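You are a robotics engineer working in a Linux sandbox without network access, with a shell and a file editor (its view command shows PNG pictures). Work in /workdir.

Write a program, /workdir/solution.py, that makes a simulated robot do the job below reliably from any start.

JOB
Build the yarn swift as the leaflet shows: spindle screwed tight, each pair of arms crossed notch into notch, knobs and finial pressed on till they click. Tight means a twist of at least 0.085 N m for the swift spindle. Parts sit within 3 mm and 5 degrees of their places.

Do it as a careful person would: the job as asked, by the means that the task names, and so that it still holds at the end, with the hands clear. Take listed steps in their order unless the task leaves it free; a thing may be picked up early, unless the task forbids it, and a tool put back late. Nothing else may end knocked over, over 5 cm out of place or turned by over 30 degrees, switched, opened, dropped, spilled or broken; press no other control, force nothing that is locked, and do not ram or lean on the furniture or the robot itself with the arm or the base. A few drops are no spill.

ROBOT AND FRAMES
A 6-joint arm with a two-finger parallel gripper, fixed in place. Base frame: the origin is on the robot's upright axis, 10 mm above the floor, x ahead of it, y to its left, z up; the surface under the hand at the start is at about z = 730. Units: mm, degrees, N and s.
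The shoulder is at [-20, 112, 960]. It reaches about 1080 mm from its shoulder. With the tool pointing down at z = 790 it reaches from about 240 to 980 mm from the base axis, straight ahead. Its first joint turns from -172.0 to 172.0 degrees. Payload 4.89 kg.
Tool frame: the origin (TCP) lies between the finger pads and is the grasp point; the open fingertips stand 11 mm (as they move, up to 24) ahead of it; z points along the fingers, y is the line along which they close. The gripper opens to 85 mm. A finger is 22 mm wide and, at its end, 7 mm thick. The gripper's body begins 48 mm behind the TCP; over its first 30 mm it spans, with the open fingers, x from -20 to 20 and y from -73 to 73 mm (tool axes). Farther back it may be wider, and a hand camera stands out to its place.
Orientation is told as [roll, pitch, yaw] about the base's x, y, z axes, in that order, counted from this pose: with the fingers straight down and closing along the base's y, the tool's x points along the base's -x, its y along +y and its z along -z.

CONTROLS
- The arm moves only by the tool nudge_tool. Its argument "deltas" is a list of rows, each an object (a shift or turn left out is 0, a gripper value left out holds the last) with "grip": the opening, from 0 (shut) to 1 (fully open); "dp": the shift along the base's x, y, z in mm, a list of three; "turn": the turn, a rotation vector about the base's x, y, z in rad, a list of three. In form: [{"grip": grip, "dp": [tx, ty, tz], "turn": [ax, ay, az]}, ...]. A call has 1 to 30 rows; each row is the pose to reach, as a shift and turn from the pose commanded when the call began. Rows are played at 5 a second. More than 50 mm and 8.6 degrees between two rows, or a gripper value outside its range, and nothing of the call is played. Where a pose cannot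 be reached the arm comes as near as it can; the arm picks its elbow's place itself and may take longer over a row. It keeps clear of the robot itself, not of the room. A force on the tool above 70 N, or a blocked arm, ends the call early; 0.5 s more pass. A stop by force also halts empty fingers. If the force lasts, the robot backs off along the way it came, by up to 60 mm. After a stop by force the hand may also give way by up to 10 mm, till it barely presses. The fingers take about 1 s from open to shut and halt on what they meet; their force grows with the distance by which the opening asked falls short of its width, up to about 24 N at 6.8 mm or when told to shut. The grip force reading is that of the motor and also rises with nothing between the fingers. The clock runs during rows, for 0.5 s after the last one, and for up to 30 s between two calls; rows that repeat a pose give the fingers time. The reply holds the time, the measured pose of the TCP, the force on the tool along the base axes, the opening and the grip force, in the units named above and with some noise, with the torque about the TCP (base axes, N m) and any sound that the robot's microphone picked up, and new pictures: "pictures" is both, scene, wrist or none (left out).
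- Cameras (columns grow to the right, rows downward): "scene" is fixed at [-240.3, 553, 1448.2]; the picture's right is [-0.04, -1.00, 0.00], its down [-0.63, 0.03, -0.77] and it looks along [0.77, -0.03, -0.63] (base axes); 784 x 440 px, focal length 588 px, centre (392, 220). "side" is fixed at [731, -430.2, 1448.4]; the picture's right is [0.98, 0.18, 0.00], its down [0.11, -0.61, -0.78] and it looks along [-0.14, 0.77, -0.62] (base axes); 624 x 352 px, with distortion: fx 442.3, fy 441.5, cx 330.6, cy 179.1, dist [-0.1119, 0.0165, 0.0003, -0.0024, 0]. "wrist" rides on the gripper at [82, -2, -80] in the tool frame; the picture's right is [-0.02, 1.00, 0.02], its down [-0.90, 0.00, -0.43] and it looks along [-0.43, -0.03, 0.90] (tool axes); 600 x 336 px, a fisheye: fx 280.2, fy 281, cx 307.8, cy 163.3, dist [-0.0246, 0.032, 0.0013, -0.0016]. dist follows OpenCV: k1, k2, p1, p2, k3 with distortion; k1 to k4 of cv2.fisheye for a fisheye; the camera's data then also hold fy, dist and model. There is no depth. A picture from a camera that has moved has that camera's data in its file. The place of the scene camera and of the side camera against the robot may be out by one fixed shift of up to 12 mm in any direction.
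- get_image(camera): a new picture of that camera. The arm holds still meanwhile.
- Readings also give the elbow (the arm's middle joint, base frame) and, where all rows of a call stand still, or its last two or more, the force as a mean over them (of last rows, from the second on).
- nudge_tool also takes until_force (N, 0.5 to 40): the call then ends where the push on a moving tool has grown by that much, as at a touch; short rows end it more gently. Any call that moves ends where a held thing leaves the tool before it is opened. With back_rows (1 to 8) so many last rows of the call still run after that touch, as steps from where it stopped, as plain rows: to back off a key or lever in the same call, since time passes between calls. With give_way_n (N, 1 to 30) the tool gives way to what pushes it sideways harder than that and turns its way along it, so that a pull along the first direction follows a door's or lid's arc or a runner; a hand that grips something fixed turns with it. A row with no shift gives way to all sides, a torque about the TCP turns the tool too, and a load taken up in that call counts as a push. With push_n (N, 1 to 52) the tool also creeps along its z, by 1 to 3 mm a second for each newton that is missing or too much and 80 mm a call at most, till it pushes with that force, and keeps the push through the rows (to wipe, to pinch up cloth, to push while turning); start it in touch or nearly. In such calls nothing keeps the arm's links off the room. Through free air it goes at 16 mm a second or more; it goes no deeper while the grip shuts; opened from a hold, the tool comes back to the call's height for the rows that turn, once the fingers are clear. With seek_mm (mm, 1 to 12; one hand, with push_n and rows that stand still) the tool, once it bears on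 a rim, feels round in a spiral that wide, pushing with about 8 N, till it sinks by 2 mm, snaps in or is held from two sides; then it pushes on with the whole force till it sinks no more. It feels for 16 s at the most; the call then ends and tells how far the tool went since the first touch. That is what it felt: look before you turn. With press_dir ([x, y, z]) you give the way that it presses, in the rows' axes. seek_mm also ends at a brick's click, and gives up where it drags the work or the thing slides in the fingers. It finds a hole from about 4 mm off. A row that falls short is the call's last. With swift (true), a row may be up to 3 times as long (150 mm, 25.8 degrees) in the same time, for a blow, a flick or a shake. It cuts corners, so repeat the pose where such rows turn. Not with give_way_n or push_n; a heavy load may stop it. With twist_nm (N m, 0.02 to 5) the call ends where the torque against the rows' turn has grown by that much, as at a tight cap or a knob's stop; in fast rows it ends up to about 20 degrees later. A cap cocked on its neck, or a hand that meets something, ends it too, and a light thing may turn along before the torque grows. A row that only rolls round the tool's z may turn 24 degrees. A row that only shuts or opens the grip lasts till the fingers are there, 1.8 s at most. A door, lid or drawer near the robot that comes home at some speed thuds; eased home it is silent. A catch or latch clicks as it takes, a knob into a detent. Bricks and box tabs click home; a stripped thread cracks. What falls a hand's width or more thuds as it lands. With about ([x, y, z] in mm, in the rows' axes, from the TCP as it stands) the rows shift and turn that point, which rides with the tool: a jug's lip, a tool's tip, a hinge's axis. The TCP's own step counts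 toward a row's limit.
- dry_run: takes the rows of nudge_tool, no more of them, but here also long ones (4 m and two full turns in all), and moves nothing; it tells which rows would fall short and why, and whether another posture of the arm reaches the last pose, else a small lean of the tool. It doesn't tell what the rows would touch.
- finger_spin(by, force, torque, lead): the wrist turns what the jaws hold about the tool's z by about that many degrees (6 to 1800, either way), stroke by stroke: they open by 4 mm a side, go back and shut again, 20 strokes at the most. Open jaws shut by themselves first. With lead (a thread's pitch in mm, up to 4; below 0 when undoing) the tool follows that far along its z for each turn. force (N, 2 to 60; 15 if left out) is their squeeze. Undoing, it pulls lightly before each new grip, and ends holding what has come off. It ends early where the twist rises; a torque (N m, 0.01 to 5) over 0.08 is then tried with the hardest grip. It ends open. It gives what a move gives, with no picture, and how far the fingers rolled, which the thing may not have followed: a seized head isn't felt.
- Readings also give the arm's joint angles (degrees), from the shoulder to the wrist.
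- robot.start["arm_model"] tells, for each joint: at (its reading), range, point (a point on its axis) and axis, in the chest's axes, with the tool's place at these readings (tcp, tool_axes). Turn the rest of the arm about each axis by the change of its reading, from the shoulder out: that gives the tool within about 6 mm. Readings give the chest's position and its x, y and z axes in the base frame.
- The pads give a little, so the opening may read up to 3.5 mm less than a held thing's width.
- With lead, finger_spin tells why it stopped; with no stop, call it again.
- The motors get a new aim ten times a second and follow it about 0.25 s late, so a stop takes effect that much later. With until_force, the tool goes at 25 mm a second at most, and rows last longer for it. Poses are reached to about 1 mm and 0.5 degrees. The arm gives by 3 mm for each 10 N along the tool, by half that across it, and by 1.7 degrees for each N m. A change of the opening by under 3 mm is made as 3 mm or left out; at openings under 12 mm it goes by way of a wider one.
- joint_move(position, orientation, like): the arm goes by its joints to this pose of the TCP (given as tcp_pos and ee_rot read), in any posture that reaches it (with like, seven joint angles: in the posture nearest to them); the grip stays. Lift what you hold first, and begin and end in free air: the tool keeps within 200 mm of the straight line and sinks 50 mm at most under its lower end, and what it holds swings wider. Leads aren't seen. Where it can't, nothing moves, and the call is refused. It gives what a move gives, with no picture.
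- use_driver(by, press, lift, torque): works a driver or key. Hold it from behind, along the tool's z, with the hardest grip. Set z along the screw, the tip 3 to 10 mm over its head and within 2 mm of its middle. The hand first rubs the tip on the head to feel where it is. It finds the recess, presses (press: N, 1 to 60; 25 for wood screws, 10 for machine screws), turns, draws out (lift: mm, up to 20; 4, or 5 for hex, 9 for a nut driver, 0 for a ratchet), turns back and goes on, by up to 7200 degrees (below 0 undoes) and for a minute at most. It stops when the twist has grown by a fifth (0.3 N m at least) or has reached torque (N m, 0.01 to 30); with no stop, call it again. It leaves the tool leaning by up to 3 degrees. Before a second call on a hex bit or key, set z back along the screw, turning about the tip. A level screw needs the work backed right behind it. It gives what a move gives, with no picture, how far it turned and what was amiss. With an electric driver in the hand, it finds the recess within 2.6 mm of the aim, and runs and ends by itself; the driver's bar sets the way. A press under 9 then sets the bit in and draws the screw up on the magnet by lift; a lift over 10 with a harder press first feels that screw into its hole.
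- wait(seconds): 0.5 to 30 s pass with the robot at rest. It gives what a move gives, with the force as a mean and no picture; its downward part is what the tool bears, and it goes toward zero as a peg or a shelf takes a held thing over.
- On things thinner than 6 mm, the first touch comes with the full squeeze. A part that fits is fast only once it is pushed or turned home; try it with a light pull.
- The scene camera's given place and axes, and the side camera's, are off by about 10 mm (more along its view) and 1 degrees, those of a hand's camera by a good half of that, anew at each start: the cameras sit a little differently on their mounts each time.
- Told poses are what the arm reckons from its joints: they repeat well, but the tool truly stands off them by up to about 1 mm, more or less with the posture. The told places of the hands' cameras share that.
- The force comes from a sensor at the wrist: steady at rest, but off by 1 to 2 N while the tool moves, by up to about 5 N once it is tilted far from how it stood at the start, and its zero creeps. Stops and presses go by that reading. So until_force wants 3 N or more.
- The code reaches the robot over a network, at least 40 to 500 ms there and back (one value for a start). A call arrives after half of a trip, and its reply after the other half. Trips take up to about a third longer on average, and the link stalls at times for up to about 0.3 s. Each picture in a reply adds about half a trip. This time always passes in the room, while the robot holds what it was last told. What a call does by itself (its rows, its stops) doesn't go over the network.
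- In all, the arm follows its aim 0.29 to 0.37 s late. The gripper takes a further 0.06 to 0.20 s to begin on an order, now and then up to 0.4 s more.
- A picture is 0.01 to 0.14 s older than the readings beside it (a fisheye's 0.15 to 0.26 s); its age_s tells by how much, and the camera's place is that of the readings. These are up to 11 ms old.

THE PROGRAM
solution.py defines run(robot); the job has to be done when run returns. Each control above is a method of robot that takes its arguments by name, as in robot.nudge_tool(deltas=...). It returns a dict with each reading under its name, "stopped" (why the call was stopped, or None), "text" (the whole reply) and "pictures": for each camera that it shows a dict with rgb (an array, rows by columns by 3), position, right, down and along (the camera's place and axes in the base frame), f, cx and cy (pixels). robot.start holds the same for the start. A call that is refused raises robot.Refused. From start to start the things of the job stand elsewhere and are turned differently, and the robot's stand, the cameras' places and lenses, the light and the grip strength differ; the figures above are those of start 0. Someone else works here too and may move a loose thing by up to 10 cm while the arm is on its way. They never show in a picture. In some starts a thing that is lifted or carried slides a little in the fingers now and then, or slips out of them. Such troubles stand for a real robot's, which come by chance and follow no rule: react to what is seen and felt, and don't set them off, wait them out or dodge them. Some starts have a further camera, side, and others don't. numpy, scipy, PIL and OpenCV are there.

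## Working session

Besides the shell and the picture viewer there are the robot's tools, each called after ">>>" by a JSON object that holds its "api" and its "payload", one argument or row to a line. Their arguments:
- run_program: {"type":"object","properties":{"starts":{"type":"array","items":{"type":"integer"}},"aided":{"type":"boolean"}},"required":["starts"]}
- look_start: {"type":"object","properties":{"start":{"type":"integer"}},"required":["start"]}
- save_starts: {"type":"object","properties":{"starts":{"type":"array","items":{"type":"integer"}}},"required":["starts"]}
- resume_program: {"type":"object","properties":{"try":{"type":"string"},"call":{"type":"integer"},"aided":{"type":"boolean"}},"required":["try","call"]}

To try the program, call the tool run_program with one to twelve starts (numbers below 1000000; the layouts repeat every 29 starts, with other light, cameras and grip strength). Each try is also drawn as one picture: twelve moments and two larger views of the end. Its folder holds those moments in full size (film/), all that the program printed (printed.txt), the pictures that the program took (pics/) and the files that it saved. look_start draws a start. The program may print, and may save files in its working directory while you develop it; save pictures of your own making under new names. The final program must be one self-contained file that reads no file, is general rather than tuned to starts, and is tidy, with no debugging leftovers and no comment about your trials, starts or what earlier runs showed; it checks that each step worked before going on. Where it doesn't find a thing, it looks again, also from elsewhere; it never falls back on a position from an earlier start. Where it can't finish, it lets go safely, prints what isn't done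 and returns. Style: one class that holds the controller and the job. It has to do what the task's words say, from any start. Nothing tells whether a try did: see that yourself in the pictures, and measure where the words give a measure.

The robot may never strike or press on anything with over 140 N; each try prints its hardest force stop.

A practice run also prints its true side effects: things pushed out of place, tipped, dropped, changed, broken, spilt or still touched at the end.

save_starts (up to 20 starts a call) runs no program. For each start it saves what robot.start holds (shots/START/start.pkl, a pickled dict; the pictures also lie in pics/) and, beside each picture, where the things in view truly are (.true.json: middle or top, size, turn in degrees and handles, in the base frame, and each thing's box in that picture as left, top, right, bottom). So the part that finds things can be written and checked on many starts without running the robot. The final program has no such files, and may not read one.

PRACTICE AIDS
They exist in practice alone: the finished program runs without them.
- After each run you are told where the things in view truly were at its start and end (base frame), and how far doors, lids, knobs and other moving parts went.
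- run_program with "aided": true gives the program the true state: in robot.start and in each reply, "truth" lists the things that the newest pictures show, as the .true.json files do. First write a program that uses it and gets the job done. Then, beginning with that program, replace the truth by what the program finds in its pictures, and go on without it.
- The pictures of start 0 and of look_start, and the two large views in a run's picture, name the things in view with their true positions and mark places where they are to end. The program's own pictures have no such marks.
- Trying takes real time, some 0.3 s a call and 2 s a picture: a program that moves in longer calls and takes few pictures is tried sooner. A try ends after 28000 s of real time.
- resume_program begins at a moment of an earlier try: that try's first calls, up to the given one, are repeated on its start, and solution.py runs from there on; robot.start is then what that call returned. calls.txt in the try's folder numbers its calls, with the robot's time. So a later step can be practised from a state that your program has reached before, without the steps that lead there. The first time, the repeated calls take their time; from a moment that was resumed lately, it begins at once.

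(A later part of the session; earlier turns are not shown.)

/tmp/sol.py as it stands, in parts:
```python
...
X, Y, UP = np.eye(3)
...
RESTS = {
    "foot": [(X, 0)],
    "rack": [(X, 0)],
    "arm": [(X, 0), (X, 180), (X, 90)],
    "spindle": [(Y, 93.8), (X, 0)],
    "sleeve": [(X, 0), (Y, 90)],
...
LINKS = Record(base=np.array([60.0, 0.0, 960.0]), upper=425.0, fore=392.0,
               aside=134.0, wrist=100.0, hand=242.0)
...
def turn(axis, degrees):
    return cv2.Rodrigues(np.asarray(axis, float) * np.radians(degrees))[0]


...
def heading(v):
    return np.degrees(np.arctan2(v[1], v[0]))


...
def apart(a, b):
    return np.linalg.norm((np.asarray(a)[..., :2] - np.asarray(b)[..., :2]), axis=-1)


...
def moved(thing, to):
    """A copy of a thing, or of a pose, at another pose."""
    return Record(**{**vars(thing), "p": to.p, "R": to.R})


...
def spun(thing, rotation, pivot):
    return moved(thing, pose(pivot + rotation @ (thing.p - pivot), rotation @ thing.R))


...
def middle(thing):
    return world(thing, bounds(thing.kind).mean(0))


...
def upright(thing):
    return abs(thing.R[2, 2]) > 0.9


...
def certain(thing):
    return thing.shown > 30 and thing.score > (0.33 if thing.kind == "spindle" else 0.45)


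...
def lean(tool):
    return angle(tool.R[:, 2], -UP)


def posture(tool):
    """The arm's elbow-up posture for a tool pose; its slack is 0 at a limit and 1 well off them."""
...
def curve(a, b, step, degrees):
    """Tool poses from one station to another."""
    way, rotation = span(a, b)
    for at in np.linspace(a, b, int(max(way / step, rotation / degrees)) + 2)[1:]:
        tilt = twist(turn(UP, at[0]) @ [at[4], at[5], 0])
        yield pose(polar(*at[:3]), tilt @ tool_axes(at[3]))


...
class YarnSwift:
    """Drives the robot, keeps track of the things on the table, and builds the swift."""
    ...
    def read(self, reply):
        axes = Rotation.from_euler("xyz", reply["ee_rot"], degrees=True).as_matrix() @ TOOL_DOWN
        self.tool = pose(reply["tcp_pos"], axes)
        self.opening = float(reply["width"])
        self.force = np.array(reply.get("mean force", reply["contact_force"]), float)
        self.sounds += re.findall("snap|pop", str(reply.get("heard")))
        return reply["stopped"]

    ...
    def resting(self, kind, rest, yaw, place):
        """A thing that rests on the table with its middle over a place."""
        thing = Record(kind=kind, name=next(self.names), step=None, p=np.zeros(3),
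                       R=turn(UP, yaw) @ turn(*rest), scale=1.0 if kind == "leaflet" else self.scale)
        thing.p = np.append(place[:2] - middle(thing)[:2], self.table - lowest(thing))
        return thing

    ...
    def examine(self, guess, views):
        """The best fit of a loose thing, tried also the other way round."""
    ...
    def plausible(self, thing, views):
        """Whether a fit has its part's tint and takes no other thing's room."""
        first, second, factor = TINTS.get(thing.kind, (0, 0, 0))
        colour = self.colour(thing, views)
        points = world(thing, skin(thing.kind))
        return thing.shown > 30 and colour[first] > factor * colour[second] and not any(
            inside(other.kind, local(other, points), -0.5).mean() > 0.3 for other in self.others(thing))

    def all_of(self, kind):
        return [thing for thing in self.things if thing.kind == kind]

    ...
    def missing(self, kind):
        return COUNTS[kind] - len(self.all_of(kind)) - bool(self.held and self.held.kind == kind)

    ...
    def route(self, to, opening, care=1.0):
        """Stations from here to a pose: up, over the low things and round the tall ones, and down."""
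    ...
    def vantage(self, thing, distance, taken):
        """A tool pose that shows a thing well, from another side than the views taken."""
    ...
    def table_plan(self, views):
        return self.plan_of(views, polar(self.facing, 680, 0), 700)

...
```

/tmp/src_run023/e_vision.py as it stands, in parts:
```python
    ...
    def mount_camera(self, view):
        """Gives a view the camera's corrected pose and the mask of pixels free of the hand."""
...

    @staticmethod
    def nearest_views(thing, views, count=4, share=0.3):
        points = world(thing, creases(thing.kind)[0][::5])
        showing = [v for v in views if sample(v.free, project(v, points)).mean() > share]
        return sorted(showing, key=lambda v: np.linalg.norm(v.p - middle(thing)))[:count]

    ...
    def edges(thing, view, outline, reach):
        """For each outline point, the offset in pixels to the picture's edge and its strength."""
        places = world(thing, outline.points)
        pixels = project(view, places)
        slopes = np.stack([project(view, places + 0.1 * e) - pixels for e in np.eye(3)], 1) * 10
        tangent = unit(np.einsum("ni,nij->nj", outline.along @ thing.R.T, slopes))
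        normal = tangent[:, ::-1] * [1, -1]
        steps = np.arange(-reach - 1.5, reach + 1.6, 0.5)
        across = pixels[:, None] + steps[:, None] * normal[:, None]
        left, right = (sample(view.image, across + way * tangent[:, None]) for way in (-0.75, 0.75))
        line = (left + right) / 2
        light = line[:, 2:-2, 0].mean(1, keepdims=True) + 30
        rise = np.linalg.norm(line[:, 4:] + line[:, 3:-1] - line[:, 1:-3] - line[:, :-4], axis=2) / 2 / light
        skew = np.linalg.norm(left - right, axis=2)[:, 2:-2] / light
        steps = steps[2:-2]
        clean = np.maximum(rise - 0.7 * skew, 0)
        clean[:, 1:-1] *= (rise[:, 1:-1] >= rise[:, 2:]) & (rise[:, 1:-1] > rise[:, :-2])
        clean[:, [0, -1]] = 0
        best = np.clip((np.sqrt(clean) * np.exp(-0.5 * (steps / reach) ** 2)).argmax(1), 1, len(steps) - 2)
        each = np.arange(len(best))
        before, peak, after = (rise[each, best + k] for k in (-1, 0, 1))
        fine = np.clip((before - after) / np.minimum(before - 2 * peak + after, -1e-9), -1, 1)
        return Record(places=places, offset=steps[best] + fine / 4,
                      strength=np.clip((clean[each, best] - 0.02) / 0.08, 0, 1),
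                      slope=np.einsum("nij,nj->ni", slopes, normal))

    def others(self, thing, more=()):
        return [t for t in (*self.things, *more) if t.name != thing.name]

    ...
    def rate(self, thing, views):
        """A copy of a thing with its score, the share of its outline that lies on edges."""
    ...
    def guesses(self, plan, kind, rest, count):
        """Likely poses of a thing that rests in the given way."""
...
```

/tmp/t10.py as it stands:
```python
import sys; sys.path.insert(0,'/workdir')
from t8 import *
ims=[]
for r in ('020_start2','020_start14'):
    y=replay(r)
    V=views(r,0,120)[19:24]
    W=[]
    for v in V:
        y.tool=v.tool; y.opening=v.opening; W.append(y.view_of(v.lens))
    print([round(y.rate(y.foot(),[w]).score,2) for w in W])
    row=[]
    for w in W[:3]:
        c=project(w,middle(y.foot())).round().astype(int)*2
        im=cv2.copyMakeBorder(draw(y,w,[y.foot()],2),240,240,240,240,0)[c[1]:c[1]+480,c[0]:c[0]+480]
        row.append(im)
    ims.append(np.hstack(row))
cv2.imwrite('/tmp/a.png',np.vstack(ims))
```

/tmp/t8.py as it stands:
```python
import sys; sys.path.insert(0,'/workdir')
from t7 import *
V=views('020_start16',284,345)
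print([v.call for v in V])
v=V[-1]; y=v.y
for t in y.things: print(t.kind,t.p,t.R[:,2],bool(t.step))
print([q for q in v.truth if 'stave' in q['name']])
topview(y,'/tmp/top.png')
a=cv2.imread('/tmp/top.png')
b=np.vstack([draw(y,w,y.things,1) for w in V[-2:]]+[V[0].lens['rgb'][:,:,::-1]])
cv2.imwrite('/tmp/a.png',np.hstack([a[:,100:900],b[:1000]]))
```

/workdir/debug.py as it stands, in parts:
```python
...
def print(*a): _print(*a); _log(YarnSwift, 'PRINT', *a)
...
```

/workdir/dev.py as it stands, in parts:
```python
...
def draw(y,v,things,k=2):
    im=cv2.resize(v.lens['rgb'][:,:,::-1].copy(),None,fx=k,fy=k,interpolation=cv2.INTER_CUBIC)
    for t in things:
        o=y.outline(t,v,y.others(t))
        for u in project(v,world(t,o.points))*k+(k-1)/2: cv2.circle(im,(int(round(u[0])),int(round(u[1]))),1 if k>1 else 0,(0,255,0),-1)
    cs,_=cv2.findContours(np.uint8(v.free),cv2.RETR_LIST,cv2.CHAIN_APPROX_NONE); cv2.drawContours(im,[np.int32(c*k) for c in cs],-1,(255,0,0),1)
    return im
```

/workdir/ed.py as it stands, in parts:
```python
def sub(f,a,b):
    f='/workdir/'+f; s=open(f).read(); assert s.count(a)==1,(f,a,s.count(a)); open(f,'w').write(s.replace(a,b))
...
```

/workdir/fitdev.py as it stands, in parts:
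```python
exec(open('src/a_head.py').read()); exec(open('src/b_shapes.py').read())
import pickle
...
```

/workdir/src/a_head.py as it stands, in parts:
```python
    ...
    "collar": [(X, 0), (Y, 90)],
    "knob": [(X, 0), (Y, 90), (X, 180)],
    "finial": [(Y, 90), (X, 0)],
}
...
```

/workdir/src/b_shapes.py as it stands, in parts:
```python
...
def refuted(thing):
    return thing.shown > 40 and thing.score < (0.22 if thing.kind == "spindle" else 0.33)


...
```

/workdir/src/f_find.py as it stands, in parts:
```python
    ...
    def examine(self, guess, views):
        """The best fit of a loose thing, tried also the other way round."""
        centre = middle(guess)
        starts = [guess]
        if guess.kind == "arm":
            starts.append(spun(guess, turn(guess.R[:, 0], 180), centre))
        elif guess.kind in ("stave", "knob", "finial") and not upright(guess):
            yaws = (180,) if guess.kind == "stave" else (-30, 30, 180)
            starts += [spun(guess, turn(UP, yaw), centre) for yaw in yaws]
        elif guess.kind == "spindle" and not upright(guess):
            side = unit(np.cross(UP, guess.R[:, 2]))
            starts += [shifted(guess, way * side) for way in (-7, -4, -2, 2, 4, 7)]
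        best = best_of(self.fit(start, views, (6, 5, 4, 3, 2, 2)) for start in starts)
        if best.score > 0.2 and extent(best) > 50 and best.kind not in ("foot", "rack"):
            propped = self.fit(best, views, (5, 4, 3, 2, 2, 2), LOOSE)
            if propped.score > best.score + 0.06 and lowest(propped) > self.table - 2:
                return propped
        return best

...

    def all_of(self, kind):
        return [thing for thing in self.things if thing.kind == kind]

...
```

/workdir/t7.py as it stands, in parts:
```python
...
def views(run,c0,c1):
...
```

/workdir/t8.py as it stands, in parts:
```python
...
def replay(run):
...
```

View /tmp/a.png

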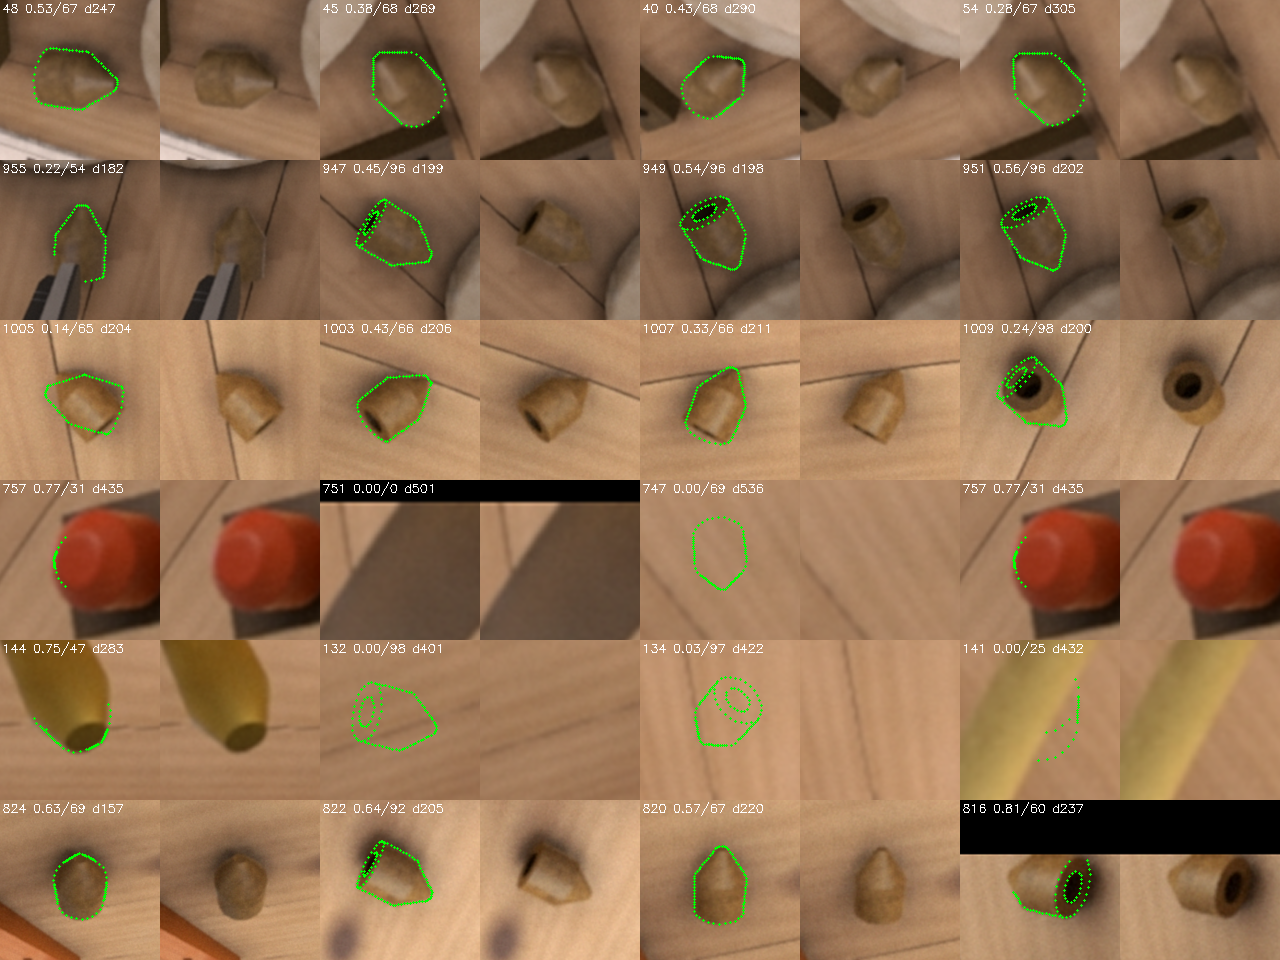

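```bash
cd /workdir && cat src/c_kin.py && cat t8.py
```

```text
def bearing(p):
    return heading(p - LINKS.base)


def polar(degrees, radius, z):
    """A point by its bearing and distance from the arm's first joint."""
    return np.append((LINKS.base + turn(UP, degrees) @ X * radius)[:2], z)


def tool_axes(yaw, pitch=0.0, roll=0.0):
    """The tool's axes; the camera trails the yaw, and a pitch over 0 swings it upward."""
    return turn(UP, yaw) @ turn(X, roll) @ turn(Y, pitch) @ TOOL_DOWN


def lean(tool):
    return angle(tool.R[:, 2], -UP)


def posture(tool):
    """The arm's elbow-up posture for a tool pose; its slack is 0 at a limit and 1 well off them."""
    z = tool.R[:, 2]
    centre = tool.p - LINKS.hand * z
    radius = apart(centre, LINKS.base)
    pan = bearing(centre) - np.degrees(np.arcsin(min(LINKS.aside / radius, 1)))
    ahead, aside, _ = turn(UP, pan).T
    link = unit(cross(z, aside))
    knee = centre - LINKS.wrist * link
    wrist = knee - LINKS.aside * aside
    out, up = (wrist - LINKS.base) @ ahead, wrist[2] - LINKS.base[2]
    upper, fore = LINKS.upper, LINKS.fore
    cosine = (out ** 2 + up ** 2 - upper ** 2 - fore ** 2) / (2 * upper * fore)
    bend = np.arccos(np.clip(cosine, -1, 1))
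    lift = np.arctan2(out, up) - np.arctan2(fore * np.sin(bend), upper + fore * cosine)
    elbow = LINKS.base + upper * (np.sin(lift) * ahead + np.cos(lift) * UP)
    roll = np.degrees(np.arctan2(link @ tool.R[:, 1], cross(link, z) @ tool.R[:, 1]))
    slack = min((radius - 270) / 60, (out - 150) / 60, (0.9 - abs(z @ aside)) / 0.15,
                (0.975 - cosine) / 0.1, (cosine + 0.8) / 0.1,
                (168 - abs(roll)) / 30, (165 - abs(pan)) / 10, 1)
    limbs = [(centre, knee - 25 * link, 58), (knee, wrist - 20 * aside, 62), (wrist, elbow, 62)]
    return Record(pan=pan, roll=roll, slack=slack, limbs=limbs)


def strain(tool):
    """A cost for how awkward a tool pose is; infinite if the arm can't take it."""
    tilt = lean(tool)
    if tilt > 62:
        return np.inf
    arm = posture(tool)
    return 0.7 * (tilt / 45) ** 2 + 1 - arm.slack + abs(arm.roll) / 500 if arm.slack > 0 else np.inf


def station(tool):
    """A tool pose as bearing, radius, height, yaw and two leans, which blend into smooth paths."""
    arm, toward = posture(tool), bearing(tool.p)
    tilt = swing(-UP, tool.R[:, 2])
    yaw = heading((tilt.T @ tool.R @ TOOL_DOWN)[:, 0])
    yaw = arm.pan - arm.roll + wrap(yaw - arm.pan + arm.roll)
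    leans = turn(UP, -toward) @ twist_of(tilt)
    return np.array([toward, apart(tool.p, LINKS.base), tool.p[2], yaw, *leans[:2]])


def span(a, b):
    """The way between two stations, in mm and in degrees."""
    change = b - a
    way = np.linalg.norm([np.radians(change[0]) * max(a[1], b[1]), change[1], change[2]])
    sweep = abs(change[0]) * max(np.linalg.norm(a[4:]), np.linalg.norm(b[4:]))
    return way, abs(change[3]) + sweep + np.degrees(np.linalg.norm(change[4:]))


def curve(a, b, step, degrees):
    """Tool poses from one station to another."""
    way, rotation = span(a, b)
    for at in np.linspace(a, b, int(max(way / step, rotation / degrees)) + 2)[1:]:
        tilt = twist(turn(UP, at[0]) @ [at[4], at[5], 0])
        yield pose(polar(*at[:3]), tilt @ tool_axes(at[3]))


def straight(a, b, step):
    """Poses along the line from one pose to another."""
    rotation = twist_of(b.R @ a.R.T)
    count = int(max(np.linalg.norm(b.p - a.p) / step, np.degrees(np.linalg.norm(rotation)) / 4)) + 1
    shares = np.arange(1, count + 1) / count
    return [pose(a.p + share * (b.p - a.p), twist(share * rotation) @ a.R) for share in shares]


def fingertip(opening):
    """How far the fingertips stand ahead of the TCP."""
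    return np.interp(opening, [0, 20, 40, 50, 60, 73, 85], [24.1, 24.1, 22.5, 21.1, 19.0, 15.6, 11.0])


@lru_cache(200)
def hand_boxes(opening):
    """Boxes in the tool's frame that cover the hand's half at y > 0; the finger comes first."""
    y, z = opening / 2, fingertip(opening)
    return np.array([
        [(-11, y, z - 38), (11, y + 7.5, z)],
        [(-9, y, z - 42), (9, y + 14, z - 8)],
        [(-15, y, z - 60), (15, y + 28, z - 36)],
        [(-19, min(y, 12), z - 80), (19, min(y + 48, 75), z - 50)],
        [(-20, -1, -100), (20, min(62 + y / 2.5, 75), -47)],
        [(-53, -1, -125), (70, 28, -82)],
        [(60, -1, -118), (106, 22, -68)],
        [(-42, -1, -300), (42, 40, -98)],
    ], float)


@lru_cache(200)
def hand_corners(opening):
    corners = np.array([list(itertools.product(*box.T)) for box in hand_boxes(opening)])
    return np.stack([corners, corners * [1, -1, 1]], 1)


def hand_gap(tool, opening, cloud):
    cloud = seen_from(tool, cloud)
    cloud[1] = np.abs(cloud[1])
    return box_gap(cloud, hand_boxes(opening))


def twins(thing):
    """The poses in which a thing looks the same as in its own."""
    if thing.kind in BOXES:
        return [thing, moved(thing, pose(thing.p, thing.R @ turn(UP, 180)))]
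    level = thing.R @ turn(UP, heading(thing.R[2]))
    found = [moved(thing, pose(thing.p, level @ turn(UP, spin))) for spin in range(0, 360, 12)]
    if thing.kind == "sleeve":
        found += [spun(twin, turn(twin.R[:, 1], 180), middle(twin)) for twin in found]
    return found


def grasps(thing):
    """The ways to hold a thing: a cost, and the tool's pose in the thing's frame with the width."""
    size = thing.scale * np.ptp(bounds(thing.kind), axis=0)
    frame, slants, depths = pose(np.zeros(3), np.eye(3)), (0, 12, 24, 34, 44), [None]
    if thing.kind in BOXES:
        axes = max((turn(X, roll) for roll in (0, 90, 180, 270)), key=lambda q: thing.R[2] @ q[:, 2])
        _, width, high = np.abs(size @ axes)
        frame = pose((size[2] * UP - high * axes[:, 2]) / 2, axes)
        holds = [(far / 80 + shallow, way * far, low) for far in (34, 50, 68, 85) for way in (1, -1)
                 for shallow, low in enumerate((2, high - 7.5))]
    else:
        width, standing, *lying = thing.scale * np.array(HOLDS[thing.kind])
        holds = [(0, 0, standing)]
        if thing.R[2, 2] < 0.9:
            holds = [(0.7 * rank, 0, low) for rank, low in enumerate(lying)]
            slants, depths = (38, 46, 54, 72, 90, 110, 135), (12, 9, 6, 4)
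        elif thing.kind == "spindle":
            slants = (0,)
    tips = np.array([[-11, 0, fingertip(width)], [11, 0, fingertip(width)]])
    for (cost, along, low), slant, depth in itertools.product(holds, {*slants, *np.negative(slants)}, depths):
        axes, way = tool_axes(0, slant), -1 if slant > 0 else 1
        corners = tips @ axes.T
        beyond = depth or 11 + min(abs(slant), 30) / 8
        place = [along + way * (beyond - (way * corners[:, 0]).max()), 0, low - corners[:, 2].min()]
        grasp = compose(frame, pose(place, axes))
        grasp.width = width
        yield cost + (((12 - depth) / 7) ** 2 if depth else abs(slant) / 40), grasp


def centred(held):
    """A thing in the tool's frame as the closing pads leave it: square to them and midway."""
    pad = np.array([0, 0, 12.0])
    axis = held.R[:, 0 if held.kind == "arm" else 2]
    pivot = middle(held) + axis * (axis @ (pad - middle(held)))
    held = spun(held, swing(axis, unit(axis * [1, 0, 1])), pivot)
    if held.kind == "arm":
        face = held.R[:, np.abs(held.R[1]).argmax()]
        held = spun(held, swing(face, np.sign(face[1]) * Y), pivot)
    return shifted(held, -pivot * Y)


def cheapest(options, judge):
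    """The cheapest of (cost, option) pairs; judge gives an option's further cost and its outcome."""
    best = np.inf, None
    for cost, option in sorted(options, key=lambda pair: pair[0]):
        if cost >= best[0] - 0.05:
            break
        further, outcome = judge(option)
        if cost + further < best[0]:
            best = cost + further, outcome
    return best


def fingertips_at(point):
    """The cost and the pose that bring the fingertips down on a point; their edge, if the tool leans."""
    poses = [pose(point - axes @ [10 * bool(pitch), 0, fingertip(0)], axes)
             for pitch in (0, -12, -28) for axes in [tool_axes(bearing(point), pitch)]]
    return cheapest([(lean(tool) / 5, tool) for tool in poses], lambda tool: (strain(shifted(tool, 35 * UP)), tool))


def project(view, points):
    """Pixels of points in a fisheye picture."""
    q = (points - view.p) @ view.R
    off = np.hypot(q[..., 0], q[..., 1]) + 1e-9
    theta = np.arctan2(off, q[..., 2])
    square = np.minimum(theta, 1.3) ** 2
    k, lens = view.lens["dist"], view.lens
    stretch = theta * (1 + square * (k[0] + square * (k[1] + square * (k[2] + square * k[3])))) / off
    return np.stack([lens["cx"] + lens["f"] * stretch * q[..., 0],
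                     lens["cy"] + lens["fy"] * stretch * q[..., 1]], -1)


def sample(image, pixels):
    flat = pixels.ndim == 2
    values = cv2.remap(image, np.float32(pixels[None] if flat else pixels), None, cv2.INTER_LINEAR)
    return values[0] if flat else values
# offline replay of explore on logged pictures
from t7 import *
def replay(run):
    V=views(run,0,120)
    y=blank(); y0=V[0].y
    y.facing=y0.facing; y.setbacks=0; y.top=None; y.log=print; y.fast=set()
    it=iter(V)
    def snap():
        v=next(it); y.tool=y.aim=v.tool; y.opening=v.opening; y.view=y.view_of(v.lens); y.view.truth=v.truth; return y.view
    y.snap=snap; y.tool=y.aim=V[0].tool; y.opening=85
    y.travel=lambda *a:None
    y.look_closer=lambda d: print('closer',[(t.kind,round(t.score,2)) for t in d if y.missing(t.kind)])
    try: y.explore()
    except Setback as e: print('SETBACK',e)
    print(run,y.scale,y.table,y.mount.p,np.degrees(twist_of(y.mount.R)),[k for k in RESTS if y.missing(k)])
    T={(q['name'],tuple(q['centre'])) for v in V[:24] for q in v.truth or []}
    if T: print(' '.join('%s %.1f/%.2f'%(t.kind[:3],min(np.linalg.norm(middle(t)-c) for n,c in T),t.score) for t in y.things))
    return y
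if __name__=='__main__':
    for r in sys.argv[1:]: replay(r)
```

```bash
cd /workdir && cat > t11.py <<'EOF'
from t7 import *
import inspect,textwrap
SRC=open('/workdir/src/e_vision.py').read()
def variant(lo,span):
    s=SRC[SRC.index('    @staticmethod\n    def edges'):SRC.index('    def others')]
    s=textwrap.dedent(s).replace('@staticmethod\n','').replace('- 0.02) / 0.08','- %f) / %f'%(lo,span))
    d={}; exec(s,globals(),d); YarnSwift.edges=staticmethod(d['edges'])
for run in sys.argv[1:]:
    V=views(run,0,70); y=V[-1].y; V=[v for v in V if len(v.y.things)<12]
    for v in V: y.mount_camera(v)
    print(run,len(V),len(y.things))
    plan=y.table_plan(V)
    G={k:[g for r in RESTS[k] for g in y.guesses(plan,k,r,11)] for k in ('spindle','sleeve','stave','ring','collar','knob','finial','arm')}
    for lo,span in ((.02,.08),(.015,.05),(.012,.035)):
        variant(lo,span); out=[]
        for k in G:
            tr=min([y.rate(t,y.nearest_views(t,V)).score for t in y.all_of(k)],default=-1)
            fs=[y.examine(g,y.nearest_views(g,V)) for g in G[k]]
            fa=max([t.score for t in fs if y.plausible(t,y.nearest_views(t,V))],default=0)
            out.append('%s %.2f/%.2f'%(k[:3],tr,fa))
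        print('  ',lo,span,' '.join(out),flush=True)
EOF
export OMP_NUM_THREADS=1 OPENBLAS_NUM_THREADS=1; (time python3 t11.py 024_start17 024_start21 020_start11 020_start14 > /tmp/o1 2>&1 &  python3 t11.py 020_start16 020_start2 020_start3 020_start5 > /tmp/o2 2>&1; wait); cat /tmp/o1 /tmp/o2
```

```text
024_start17 19 19
   0.02 0.08 spi -1.00/0.47 sle 0.86/0.35 sta 0.67/0.23 rin 0.81/0.11 col 0.72/0.00 kno 0.62/0.00 fin 0.46/0.27 arm 0.60/0.28
   0.015 0.05 spi -1.00/0.50 sle 0.87/0.36 sta 0.69/0.24 rin 0.81/0.14 col 0.72/0.00 kno 0.62/0.00 fin 0.58/0.31 arm 0.65/0.31
   0.012 0.035 spi -1.00/0.52 sle 0.87/0.37 sta 0.70/0.25 rin 0.81/0.17 col 0.72/0.00 kno 0.62/0.00 fin 0.63/0.36 arm 0.68/0.34
024_start21 19 19
   0.02 0.08 spi -1.00/0.47 sle 0.75/0.34 sta 0.63/0.28 rin 0.78/0.14 col 0.68/0.00 kno 0.66/0.00 fin 0.67/0.29 arm 0.67/0.24
   0.015 0.05 spi -1.00/0.51 sle 0.80/0.36 sta 0.65/0.31 rin 0.78/0.19 col 0.69/0.00 kno 0.66/0.00 fin 0.72/0.39 arm 0.69/0.29
   0.012 0.035 spi -1.00/0.52 sle 0.80/0.38 sta 0.66/0.32 rin 0.78/0.23 col 0.69/0.00 kno 0.66/0.00 fin 0.74/0.45 arm 0.69/0.31
020_start11 27 0
Traceback (most recent call last):
  File "/workdir/t11.py", line 13, in <module>
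    G={k:[g for r in RESTS[k] for g in y.guesses(plan,k,r,11)] for k in ('spindle','sleeve','stave','ring','collar','knob','finial','arm')}
                                       ~~~~~~~~~^^^^^^^^^^^^^
  File "/tmp/sol.py", line 938, in guesses
    field = self.level(plan, height - self.table).edges * self.unclaimed(plan)
                                                          ~~~~~~~~~~~~~~^^^^^^
  File "/tmp/sol.py", line 899, in unclaimed
    fill(self.top, 1)
    ~~~~^^^^^^^^^^^^^
  File "/tmp/sol.py", line 896, in fill
    cells = (points[:, 1::-1] - [plan.ys[0], plan.xs[0]]) / PLAN_STEP
             ~~~~~~^^^^^^^^^^
TypeError: 'NoneType' object is not subscriptable
020_start16 19 19
   0.02 0.08 spi -1.00/0.56 sle 0.85/0.29 sta 0.66/0.35 rin 0.84/0.20 col 0.86/0.00 kno 0.90/0.00 fin 0.79/0.42 arm 0.80/0.21
   0.015 0.05 spi -1.00/0.58 sle 0.90/0.31 sta 0.68/0.38 rin 0.84/0.23 col 0.86/0.00 kno 0.90/0.00 fin 0.80/0.44 arm 0.82/0.25
   0.012 0.035 spi -1.00/0.59 sle 0.91/0.32 sta 0.69/0.40 rin 0.84/0.25 col 0.86/0.00 kno 0.90/0.00 fin 0.80/0.44 arm 0.83/0.29
020_start2 27 0
Traceback (most recent call last):
  File "/workdir/t11.py", line 13, in <module>
    G={k:[g for r in RESTS[k] for g in y.guesses(plan,k,r,11)] for k in ('spindle','sleeve','stave','ring','collar','knob','finial','arm')}
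                                       ~~~~~~~~~^^^^^^^^^^^^^
  File "/tmp/sol.py", line 938, in guesses
    field = self.level(plan, height - self.table).edges * self.unclaimed(plan)
                                                          ~~~~~~~~~~~~~~^^^^^^
  File "/tmp/sol.py", line 899, in unclaimed
    fill(self.top, 1)
    ~~~~^^^^^^^^^^^^^
  File "/tmp/sol.py", line 896, in fill
    cells = (points[:, 1::-1] - [plan.ys[0], plan.xs[0]]) / PLAN_STEP
             ~~~~~~^^^^^^^^^^
TypeError: 'NoneType' object is not subscriptable
real	1m15.398s
user	1m14.750s
sys	0m0.478s
```

```bash
cd /workdir && ls runs/024_start21; grep -n -E "^\s*(126[5-9]|127[0-4]|133[5-9]|134[0-3])\b" runs/024_start21/calls.txt | cut -c1-260; sed -n '/\[125[0-9]\]/,/\[1350\]/p' runs/024_start21/log.txt | head -30 | cut -c1-250
```

```text
calls.txt
film
film.png
log.pkl
log.txt
pics
printed.txt
solution.py
1265:1265 3408.5 s get_image
1266:1266 3413.4 s nudge_tool
1267:1267 3413.5 s get_image
1268:1268 3416.4 s nudge_tool
1269:1269 3417.5 s wait
1270:1270 3418.5 s nudge_tool
1271:1271 3419.4 s nudge_tool
1272:1272 3421.1 s nudge_tool
1273:1273 3423.6 s nudge_tool
1274:1274 3424.8 s wait
1335:1335 3576.2 s nudge_tool
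1336:1336 3576.3 s get_image
1337:1337 3579.2 s nudge_tool
1338:1338 3580.3 s wait
1339:1339 3581.3 s nudge_tool
1340:1340 3582.2 s nudge_tool
1341:1341 3583.9 s nudge_tool
1342:1342 3586.4 s nudge_tool
1343:1343 3587.6 s wait
```

```bash
cd /workdir && grep -E "^\[(12[5-9]|13[2-5])[0-9]\]" runs/024_start21/log.txt | cut -c1-220; cat > t12.py <<'EOF'
from t7 import *
V=views('024_start21',1262,1280)+views('024_start21',1333,1350)
for v in V:
    a=posture(v.tool); print(v.call,v.tool.p,round(lean(v.tool)),'pan %.0f roll %.0f slack %.2f'%(a.pan,a.roll,a.slack), 'r',round(apart(v.tool.p,LINKS.base)))
v=[v for v in V if v.call==1267][0]; y=v.y; y.aim=y.tool
for p in ((120,174),):
    g=y.resting('finial',(Y,90),0,np.array(p,float)); t=y.vantage(g,200,[]); a=posture(t); print(t.p,t.R[:,2],lean(t),a.pan,a.roll,a.slack,a.limbs)
    st=y.route(t,85)
    for q in [q for a,b in zip(st,st[1:]) for q in curve(a,b,30,7)]:
        a=posture(q); print(q.p,round(lean(q)),'pan %.0f roll %.0f slack %.2f'%(a.pan,a.roll,a.slack),'r',round(apart(q.p,LINKS.base)))
EOF
python3 t12.py
```

```text
[1261] closer ['finial'] ['fin(202,522,744.4)0.34', 'fin(120,174,744.3)0.28', 'fin(215,526,744.4)0.24']
[1269] PRINT Setback: the arm fell short of its aim.
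[1271] === STEP 16 finial pressed on cpu 166
[1274] PRINT Setback: the arm fell short of its aim.
[1276] === STEP 16 finial pressed on cpu 166
[1280]   axis err [ 0.34 -0.11] 1.2
[1280] sighting 0.13 141
[1280] HUNT finial
[1330] closer ['finial'] ['fin(202,522,744.3)0.33', 'fin(119,174,744.3)0.27']
[1338] PRINT Setback: the arm fell short of its aim.
[1340] === STEP 16 finial pressed on cpu 172
[1343] PRINT Setback: the arm fell short of its aim.
[1345] === STEP 16 finial pressed on cpu 172
[1349]   axis err [ 0.39 -0.1 ] 1.17
[1349] sighting 0.13 139
[1349] HUNT finial
1263 [199.3 521.1 862.3] 16 pan 59 roll -15 slack 1.00 r 539
1265 [202.3 525.6 861.8] 16 pan 67 roll 113 slack 1.00 r 545
1267 [106.9 256.8 895.6] 34 pan 67 roll 151 slack 0.58 r 261
1278 [ 578.8  466.9 1089.5] 16 pan 33 roll 20 slack 1.00 r 698
1280 [ 573.5  464.1 1089.5] 16 pan 25 roll -107 slack 1.00 r 692
1334 [202.6 526.8 861.8] 16 pan 67 roll 113 slack 1.00 r 546
1336 [113.8 213.8 855.9] 34 pan 63 roll 146 slack 0.21 r 220
1347 [ 579.3  466.8 1089.3] 16 pan 33 roll 20 slack 1.00 r 698
1349 [ 573.6  464.4 1089.4] 16 pan 26 roll -107 slack 1.00 r 692
[106.49 256.54 896.  ] [ 0.11 -0.55 -0.83] 34.00000000000001 66.85322485700301 150.67501080121238 0.5774996399595873 [(array([  80.73,  389.39, 1096.62]), array([  37.83,  289.03, 1157.57]), 58), (array([  46.41,  309.1 , 1145.38]), array([ 188.01,  248.57, 1145.38]), 62), (array([ 169.62,  256.43, 1145.38]), array([  47.3 ,  -29.7 , 1383.77]), 62)]
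[106.49 256.54 896.  ] 34 pan 67 roll 151 slack 0.58 r 261
```

```bash
cd /workdir && cat > t12.py <<'EOF'
from t7 import *
V=views('024_start21',1267,1267)+views('024_start21',1336,1336)
for v in V:
    y=v.y; y.aim=y.tool
    g=y.resting('finial',(Y,90),0,np.array((120,174),float)); t=y.vantage(g,200,[v]); a=posture(t); print(t.p,t.R[:,2],lean(t),a.pan,a.roll,a.slack,a.limbs)
    st=y.route(t,85)
    for q in [q for a,b in zip(st,st[1:]) for q in curve(a,b,30,7)]:
        a=posture(q); print(q.p,round(lean(q)),'pan %.0f roll %.0f slack %.2f'%(a.pan,a.roll,a.slack),'r',round(apart(q.p,LINKS.base)), 'cam',q.p+q.R@[100,0,-90])
EOF
python3 t12.py; python3 -c "
import cv2,glob
f=sorted(glob.glob('/workdir/runs/024_start21/film/*')); print(f)"
```

```text
[ -7.41 220.53 942.84] [ 0.53 -0.18 -0.83] 34.00000000000001 102.39185059286761 126.38216096263926 0.6501021310883437 [(array([-135.34,  264.64, 1143.46]), array([-110.04,  149.47, 1184.92]), 58), (array([-115.1 ,  172.5 , 1176.63]), array([  35.31,  205.55, 1176.63]), 62), (array([  15.78,  201.26, 1176.63]), array([  89.97, -136.41, 1361.4 ]), 62)]
[106.9 256.8 895.6] 34 pan 67 roll 151 slack 0.58 r 261 cam [ 81.47 387.62 914.06]
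[ 97.8  256.1  898.97] 34 pan 69 roll 149 slack 0.64 r 259 cam [ 62.76 384.55 918.28]
[ 88.81 255.08 902.35] 33 pan 72 roll 147 slack 0.70 r 257 cam [ 44.34 380.46 922.39]
[ 79.93 253.74 905.72] 33 pan 74 roll 145 slack 0.76 r 255 cam [ 26.27 375.38 926.36]
[ 71.17 252.1  909.1 ] 33 pan 77 roll 143 slack 0.82 r 252 cam [  8.6  369.32 930.21]
[ 62.55 250.16 912.47] 33 pan 79 roll 142 slack 0.88 r 250 cam [ -8.59 362.32 933.93]
[ 54.07 247.93 915.84] 33 pan 82 roll 140 slack 0.94 r 248 cam [-25.25 354.41 937.52]
[ 45.75 245.41 919.22] 33 pan 84 roll 138 slack 0.95 r 246 cam [-41.32 345.64 940.98]
[ 37.59 242.62 922.59] 33 pan 87 roll 136 slack 0.90 r 244 cam [-56.75 336.04 944.3 ]
[ 29.61 239.56 925.97] 33 pan 89 roll 135 slack 0.85 r 241 cam [-71.49 325.66 947.5 ]
[ 21.81 236.23 929.34] 33 pan 92 roll 133 slack 0.81 r 239 cam [-85.5  314.56 950.56]
[ 14.2  232.66 932.71] 33 pan 95 roll 131 slack 0.77 r 237 cam [-98.72 302.78 953.49]
[  6.79 228.85 936.09] 33 pan 97 roll 130 slack 0.73 r 235 cam [-111.13  290.38  956.29]
[ -0.42 224.8  939.46] 34 pan 100 roll 128 slack 0.69 r 233 cam [-122.69  277.42  958.97]
[ -7.41 220.53 942.84] 34 pan 102 roll 126 slack 0.65 r 231 cam [-133.36  263.96  961.53]
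[ -7.41 220.53 942.84] 34 pan 102 roll 126 slack 0.65 r 231 cam [-133.36  263.96  961.53]
[ -7.45 220.71 942.75] [ 0.53 -0.18 -0.83] 34.00000000000001 102.3918053534442 126.38211239776888 0.6512650172272849 [(array([-135.38,  264.83, 1143.37]), array([-110.08,  149.65, 1184.83]), 58), (array([-115.14,  172.69, 1176.54]), array([  35.27,  205.74, 1176.54]), 62), (array([  15.74,  201.44, 1176.54]), array([  89.91, -136.13, 1361.5 ]), 62)]
[113.8  213.8  865.47] 34 pan 63 roll 146 slack 0.29 r 220 cam [ 87.63 344.44 884.17]
[105.62 216.45 870.99] 34 pan 65 roll 145 slack 0.31 r 221 cam [ 69.88 344.7  890.35]
[ 97.31 218.78 876.51] 33 pan 68 roll 143 slack 0.33 r 222 cam [ 52.19 343.95 896.43]
[ 88.9  220.79 882.03] 33 pan 71 roll 142 slack 0.35 r 223 cam [ 34.63 342.2  902.41]
[ 80.38 222.48 887.55] 33 pan 74 roll 140 slack 0.37 r 223 cam [ 17.27 339.48 908.29]
[ 71.77 223.84 893.07] 33 pan 77 roll 139 slack 0.39 r 224 cam [  0.16 335.78 914.07]
[ 63.09 224.87 898.59] 33 pan 80 roll 138 slack 0.41 r 225 cam [-16.65 331.14 919.74]
[ 54.35 225.56 904.11] 33 pan 82 roll 136 slack 0.44 r 226 cam [-33.08 325.59 925.31]
[ 45.56 225.9  909.63] 33 pan 85 roll 135 slack 0.47 r 226 cam [-49.08 319.16 930.78]
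[ 36.74 225.91 915.15] 33 pan 88 roll 133 slack 0.49 r 227 cam [-64.6  311.87 936.14]
[ 27.89 225.57 920.67] 33 pan 91 roll 132 slack 0.52 r 228 cam [-79.6  303.77 941.4 ]
[ 19.03 224.88 926.19] 33 pan 94 roll 131 slack 0.55 r 229 cam [-94.02 294.91 946.56]
[ 10.18 223.84 931.71] 33 pan 97 roll 129 slack 0.59 r 229 cam [-107.82  285.32  951.62]
[  1.35 222.45 937.23] 34 pan 100 roll 128 slack 0.62 r 230 cam [-120.96  275.05  956.58]
[ -7.45 220.71 942.75] 34 pan 102 roll 126 slack 0.65 r 231 cam [-133.4   264.15  961.44]
[ -7.45 220.71 942.75] 34 pan 102 roll 126 slack 0.65 r 231 cam [-133.4   264.15  961.44]
['/workdir/runs/024_start21/film/00_0s.png', '/workdir/runs/024_start21/film/01_60s.png', '/workdir/runs/024_start21/film/02_172s.png', '/workdir/runs/024_start21/film/03_290s.png', '/workdir/runs/024_start21/film/04_559s.png', '/workdir/runs/024_start21/film/05_875s.png', '/workdir/runs/024_start21/film/06_1419s.png', '/workdir/runs/024_start21/film/07_1750s.png', '/workdir/runs/024_start21/film/08_2163s.png', '/workdir/runs/024_start21/film/09_2662s.png', '/workdir/runs/024_start21/film/10_3283s.png', '/workdir/runs/024_start21/film/11_3954s.png']
```

```bash
cd /workdir && cat ed.py && cat > /tmp/e.py <<'EOF'
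import sys; sys.path.insert(0,'/workdir')
from ed import *
sub('a_head','''    "knob": [(X, 0), (Y, 90), (X, 180)],
    "finial": [(Y, 90), (X, 0)],''','''    "knob": [(X, 0), (Y, 90), (X, 180), (Y, 130.7)],
    "finial": [(Y, 90), (X, 0), (Y, 122.9)],''')
sub('b_shapes','''(0.22 if thing.kind == "spindle" else 0.33)''','''(0.22 if thing.kind in ("spindle", "finial") else 0.33)''')
sub('c_kin','''                (168 - abs(roll)) / 30, (165 - abs(pan)) / 10, 1)''','''                (168 - abs(roll)) / 30, (165 - abs(pan)) / 10,
                (apart(tool.p, LINKS.base) - min(tool.p[2] - 540, 320)) / 40, 1)''')
sub('e_vision','- 0.02) / 0.08','- 0.015) / 0.05')
sub('f_find','''        elif guess.kind in ("stave", "knob", "finial") and not upright(guess):
            yaws = (180,) if guess.kind == "stave" else (-30, 30, 180)
            starts += [spun(guess, turn(UP, yaw), centre) for yaw in yaws]
''','''        elif guess.kind == "stave" and not upright(guess):
            starts.append(spun(guess, turn(UP, 180), centre))
        elif guess.kind in ("knob", "finial") and not upright(guess):
            starts += [moved(guess, self.resting(guess.kind, rest, heading(guess.R[:, 2]) + yaw, centre))
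                       for rest in RESTS[guess.kind] if rest[0] is Y for yaw in (-25, 25, 180)]
''')
sub('f_find','''    def all_of(self, kind):''','''    def attested(self, thing, views):
        """Whether a fit is good, and two views each bear it out."""
        alone = [self.rate(thing, [view]) for view in views]
        return certain(thing) and sum(one.shown > 15 and one.score > 0.28 for one in alone) > 1

    def all_of(self, kind):''')
sub('f_find','''                if self.missing(kind) and thing.score > 0.22 \\
                        and self.plausible(thing, self.nearest_views(thing, plan.views)):
                    (self.things if certain(thing) else doubtful).append(thing)''','''                views = self.nearest_views(thing, plan.views)
                if self.missing(kind) and thing.score > 0.22 and self.plausible(thing, views):
                    (self.things if self.attested(thing, views) else doubtful).append(thing)''')
EOF
python3 /tmp/e.py && python3 t10.py && cat src/j_prop.py
```

```text
def sub(f,a,b):
    f='/workdir/'+f; s=open(f).read(); assert s.count(a)==1,(f,a,s.count(a)); open(f,'w').write(s.replace(a,b))
def cut(f,a,b,new):
    f='/workdir/'+f; s=open(f).read(); i=s.index(a); j=s.index(b,i) if b else len(s); open(f,'w').write(s[:i]+new+s[j:])Traceback (most recent call last):
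  File "/tmp/e.py", line 3, in <module>
    sub('a_head','''    "knob": [(X, 0), (Y, 90), (X, 180)],
    ~~~^^^^^^^^^^^^^^^^^^^^^^^^^^^^^^^^^^^^^^^^^^^^^^^^^^^^^
        "finial": [(Y, 90), (X, 0)],''','''    "knob": [(X, 0), (Y, 90), (X, 180), (Y, 130.7)],
        ^^^^^^^^^^^^^^^^^^^^^^^^^^^^^^^^^^^^^^^^^^^^^^^^^^^^^^^^^^^^^^^^^^^^^^^^^^^^^^^^^^^^^^^
        "finial": [(Y, 90), (X, 0), (Y, 122.9)],''')
        ^^^^^^^^^^^^^^^^^^^^^^^^^^^^^^^^^^^^^^^^^^^^
  File "/workdir/ed.py", line 2, in sub
    f='/workdir/'+f; s=open(f).read(); assert s.count(a)==1,(f,a,s.count(a)); open(f,'w').write(s.replace(a,b))
                       ~~~~^^^
FileNotFoundError: [Errno 2] No such file or directory: '/workdir/a_head'
```

```bash
cd /workdir && cat > ed.py <<'EOF'
def _p(f): return '/workdir/'+(f if '.' in f else 'src/'+f+'.py')
def sub(f,a,b):
    f=_p(f); s=open(f).read(); assert s.count(a)==1,(f,a,s.count(a)); open(f,'w').write(s.replace(a,b))
def cut(f,a,b,new):
    f=_p(f); s=open(f).read(); i=s.index(a); j=s.index(b,i) if b else len(s); open(f,'w').write(s[:i]+new+s[j:])
EOF
python3 /tmp/e.py && python3 t10.py; export OMP_NUM_THREADS=1 OPENBLAS_NUM_THREADS=1; (python3 t8.py 024_start17 024_start21 020_start11 020_start14 > /tmp/o1 2>&1 &  python3 t8.py 020_start16 020_start2 020_start3 020_start5 > /tmp/o2 2>&1; wait); cat /tmp/o1 /tmp/o2
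```

```text
0.5115328581813737 270 [111.  84.  57.] [857.72 322.39 751.19]
0.5896453634435788 342 [90. 67. 43.] [857.8  322.33 751.29]
0.6578910564008564 333 [127.5  87.5  47. ] [203.13 522.88 743.81]
0.2604956524029498 100 [171. 132.  99.] [717.35 115.32 756.44]
0.16481113274294104 266 [166. 126.  93.] [720.56 727.95 751.25]
0.7314199987331883 288 [116.  81.  47.] [274.52 561.2  744.27]
close foot 0.6861723375941394
closer []
024_start17 1.03374645845588 736.8000443052257 [-2.92  4.96 -0.51] [-0.    0.01  0.05] []
foo 1.0/0.72 arm 1.6/0.78 arm 1.0/0.71 arm 1.1/0.69 arm 0.3/0.65 rin 0.9/0.80 col 0.6/0.72 kno 1.7/0.75 kno 0.8/0.72 kno 0.8/0.70 kno 98.7/0.61 lea 254.7/0.67 rac 76.4/0.77 spi 1.0/0.46 sle 1.1/0.87 sta 0.7/0.77 sta 0.8/0.74 sta 0.9/0.72 sta 1.5/0.68 fin 124.0/0.57
close foot 0.7004899963025064
closer []
024_start21 1.030748541658494 729.8837947981299 [ 0.91 -0.53 -1.12] [-0.27 -0.26  0.8 ] []
foo 0.4/0.34 arm 0.3/0.72 arm 0.4/0.71 arm 0.7/0.70 arm 0.4/0.68 rin 0.3/0.78 col 0.6/0.69 kno 0.4/0.76 kno 0.3/0.73 kno 95.1/0.69 kno 0.4/0.67 lea 375.8/0.15 rac 76.3/0.75 spi 1.7/0.51 sle 0.5/0.80 sta 0.4/0.76 sta 0.4/0.76 sta 0.5/0.73 sta 0.2/0.71 fin 98.8/0.73
close foot 0.6649722543118539
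closer []
020_start11 0.966717693096472 742.8429246184797 [ 1.81 -4.72 -5.81] [-0.04  0.21  0.17] []
foo 0.5/0.77 arm 1.0/0.79 arm 1.0/0.78 arm 1.1/0.77 arm 0.8/0.74 rin 1.3/0.87 col 0.8/0.78 kno 108.4/0.82 kno 0.7/0.82 kno 0.3/0.81 kno 0.8/0.81 lea 249.6/0.62 rac 70.6/0.83 spi 0.7/0.64 sle 0.7/0.84 sta 0.9/0.83 sta 0.9/0.82 sta 0.9/0.81 sta 0.9/0.81 fin 104.4/0.79
close foot 0.697686538715007
closer []
020_start14 0.9473298620490104 746.7915383020718 [ 0.78  5.08 -0.81] [ 0.11  0.51 -0.22] []
foo 0.8/0.52 arm 0.8/0.79 arm 1.2/0.75 arm 1.4/0.74 arm 0.8/0.74 rin 1.6/0.78 col 1.7/0.76 kno 0.7/0.76 kno 60.8/0.73 kno 1.3/0.73 kno 1.3/0.72 lea 272.1/0.78 rac 69.1/0.82 spi 0.9/0.56 sle 1.5/0.71 sta 1.2/0.77 sta 0.5/0.77 sta 1.3/0.76 sta 0.7/0.70 fin 111.1/0.73
close foot 0.7647534003027258
closer []
020_start16 0.9901222914804774 750.0131673050349 [6.95 2.2  2.54] [-0.36 -0.36  0.06] []
foo 0.9/0.65 arm 1.5/0.86 arm 1.2/0.81 arm 0.7/0.81 arm 1.3/0.80 rin 1.0/0.85 col 1.5/0.86 kno 48.0/0.93 kno 1.1/0.92 kno 0.7/0.91 kno 0.8/0.91 lea 221.1/0.72 rac 72.7/0.82 spi 3.1/0.58 sle 1.1/0.90 sta 0.9/0.83 sta 1.0/0.82 sta 1.0/0.78 sta 1.0/0.71 fin 127.8/0.80
close foot 0.7639978714759976
closer []
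020_start2 1.0396162565329565 736.7877488797051 [ 3.8  -4.82 -5.07] [-0.09 -0.2  -0.37] []
foo 0.5/0.50 arm 0.4/0.80 arm 0.4/0.75 arm 0.8/0.73 arm 0.9/0.71 rin 0.1/0.83 col 0.1/0.81 kno 0.7/0.85 kno 0.4/0.85 kno 135.1/0.81 kno 0.5/0.78 lea 243.9/0.63 rac 76.2/0.82 spi 0.8/0.57 sle 0.4/0.79 sta 0.4/0.87 sta 0.6/0.80 sta 0.8/0.79 sta 0.8/0.73 fin 97.3/0.71
close foot 0.7273577602007927
closer []
020_start3 0.9231838809322089 743.0798130709084 [ 0.87 -1.07 -8.32] [ 0.16 -0.14  0.37] []
foo 0.8/0.79 arm 0.9/0.83 arm 1.0/0.81 arm 1.0/0.80 arm 0.8/0.76 rin 0.5/0.90 col 0.4/0.86 kno 98.7/0.91 kno 1.0/0.91 kno 0.3/0.90 kno 0.5/0.90 lea 209.6/0.79 rac 68.6/0.86 spi 2.2/0.55 sle 0.9/0.83 sta 0.6/0.85 sta 0.5/0.84 sta 0.5/0.83 sta 1.0/0.73 fin 63.1/0.62
close foot 0.7786958081231513
closer []
020_start5 1.0125570268639608 748.7333279981593 [ 2.93  2.24 -3.12] [0.21 0.4  0.3 ] []
foo 0.4/0.58 arm 1.3/0.84 arm 1.3/0.83 arm 1.7/0.82 arm 0.9/0.78 rin 1.1/0.85 col 0.9/0.88 kno 55.8/0.87 kno 0.7/0.87 kno 0.9/0.86 kno 1.0/0.78 lea 220.2/0.75 rac 73.7/0.80 spi 2.3/0.59 sle 0.8/0.84 sta 1.4/0.84 sta 1.5/0.76 sta 1.6/0.74 sta 1.5/0.72 fin 75.0/0.82
```

```bash
cd /workdir && cat > t13.py <<'EOF'
from t8 import *
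run=sys.argv[1]
y=replay(run); V=views(run,0,60)[:19]
for v in V: y.mount_camera(v)
L=y.all_of('leaflet')[0]; print(middle(L),heading(L.R[:,0]),L.score,L.shown)
W=y.nearest_views(L,V,5,0.15)
ims=[draw(y,v,[L],1) for v in W]+[cv2.resize(cv2.imread(f'/workdir/runs/{run}/pics/000_scene.png'),(600,336))]
ims=(ims+[ims[-1]]*6)[:6]
cv2.imwrite('/tmp/a.png',np.vstack([np.hstack(ims[i:i+2]) for i in (0,2,4)]))
EOF
python3 t13.py 024_start21 | tail -1
```

```text
[ 856.35 -176.86  866.93] -0.7027451795111896 0.15006623239177105 392
```

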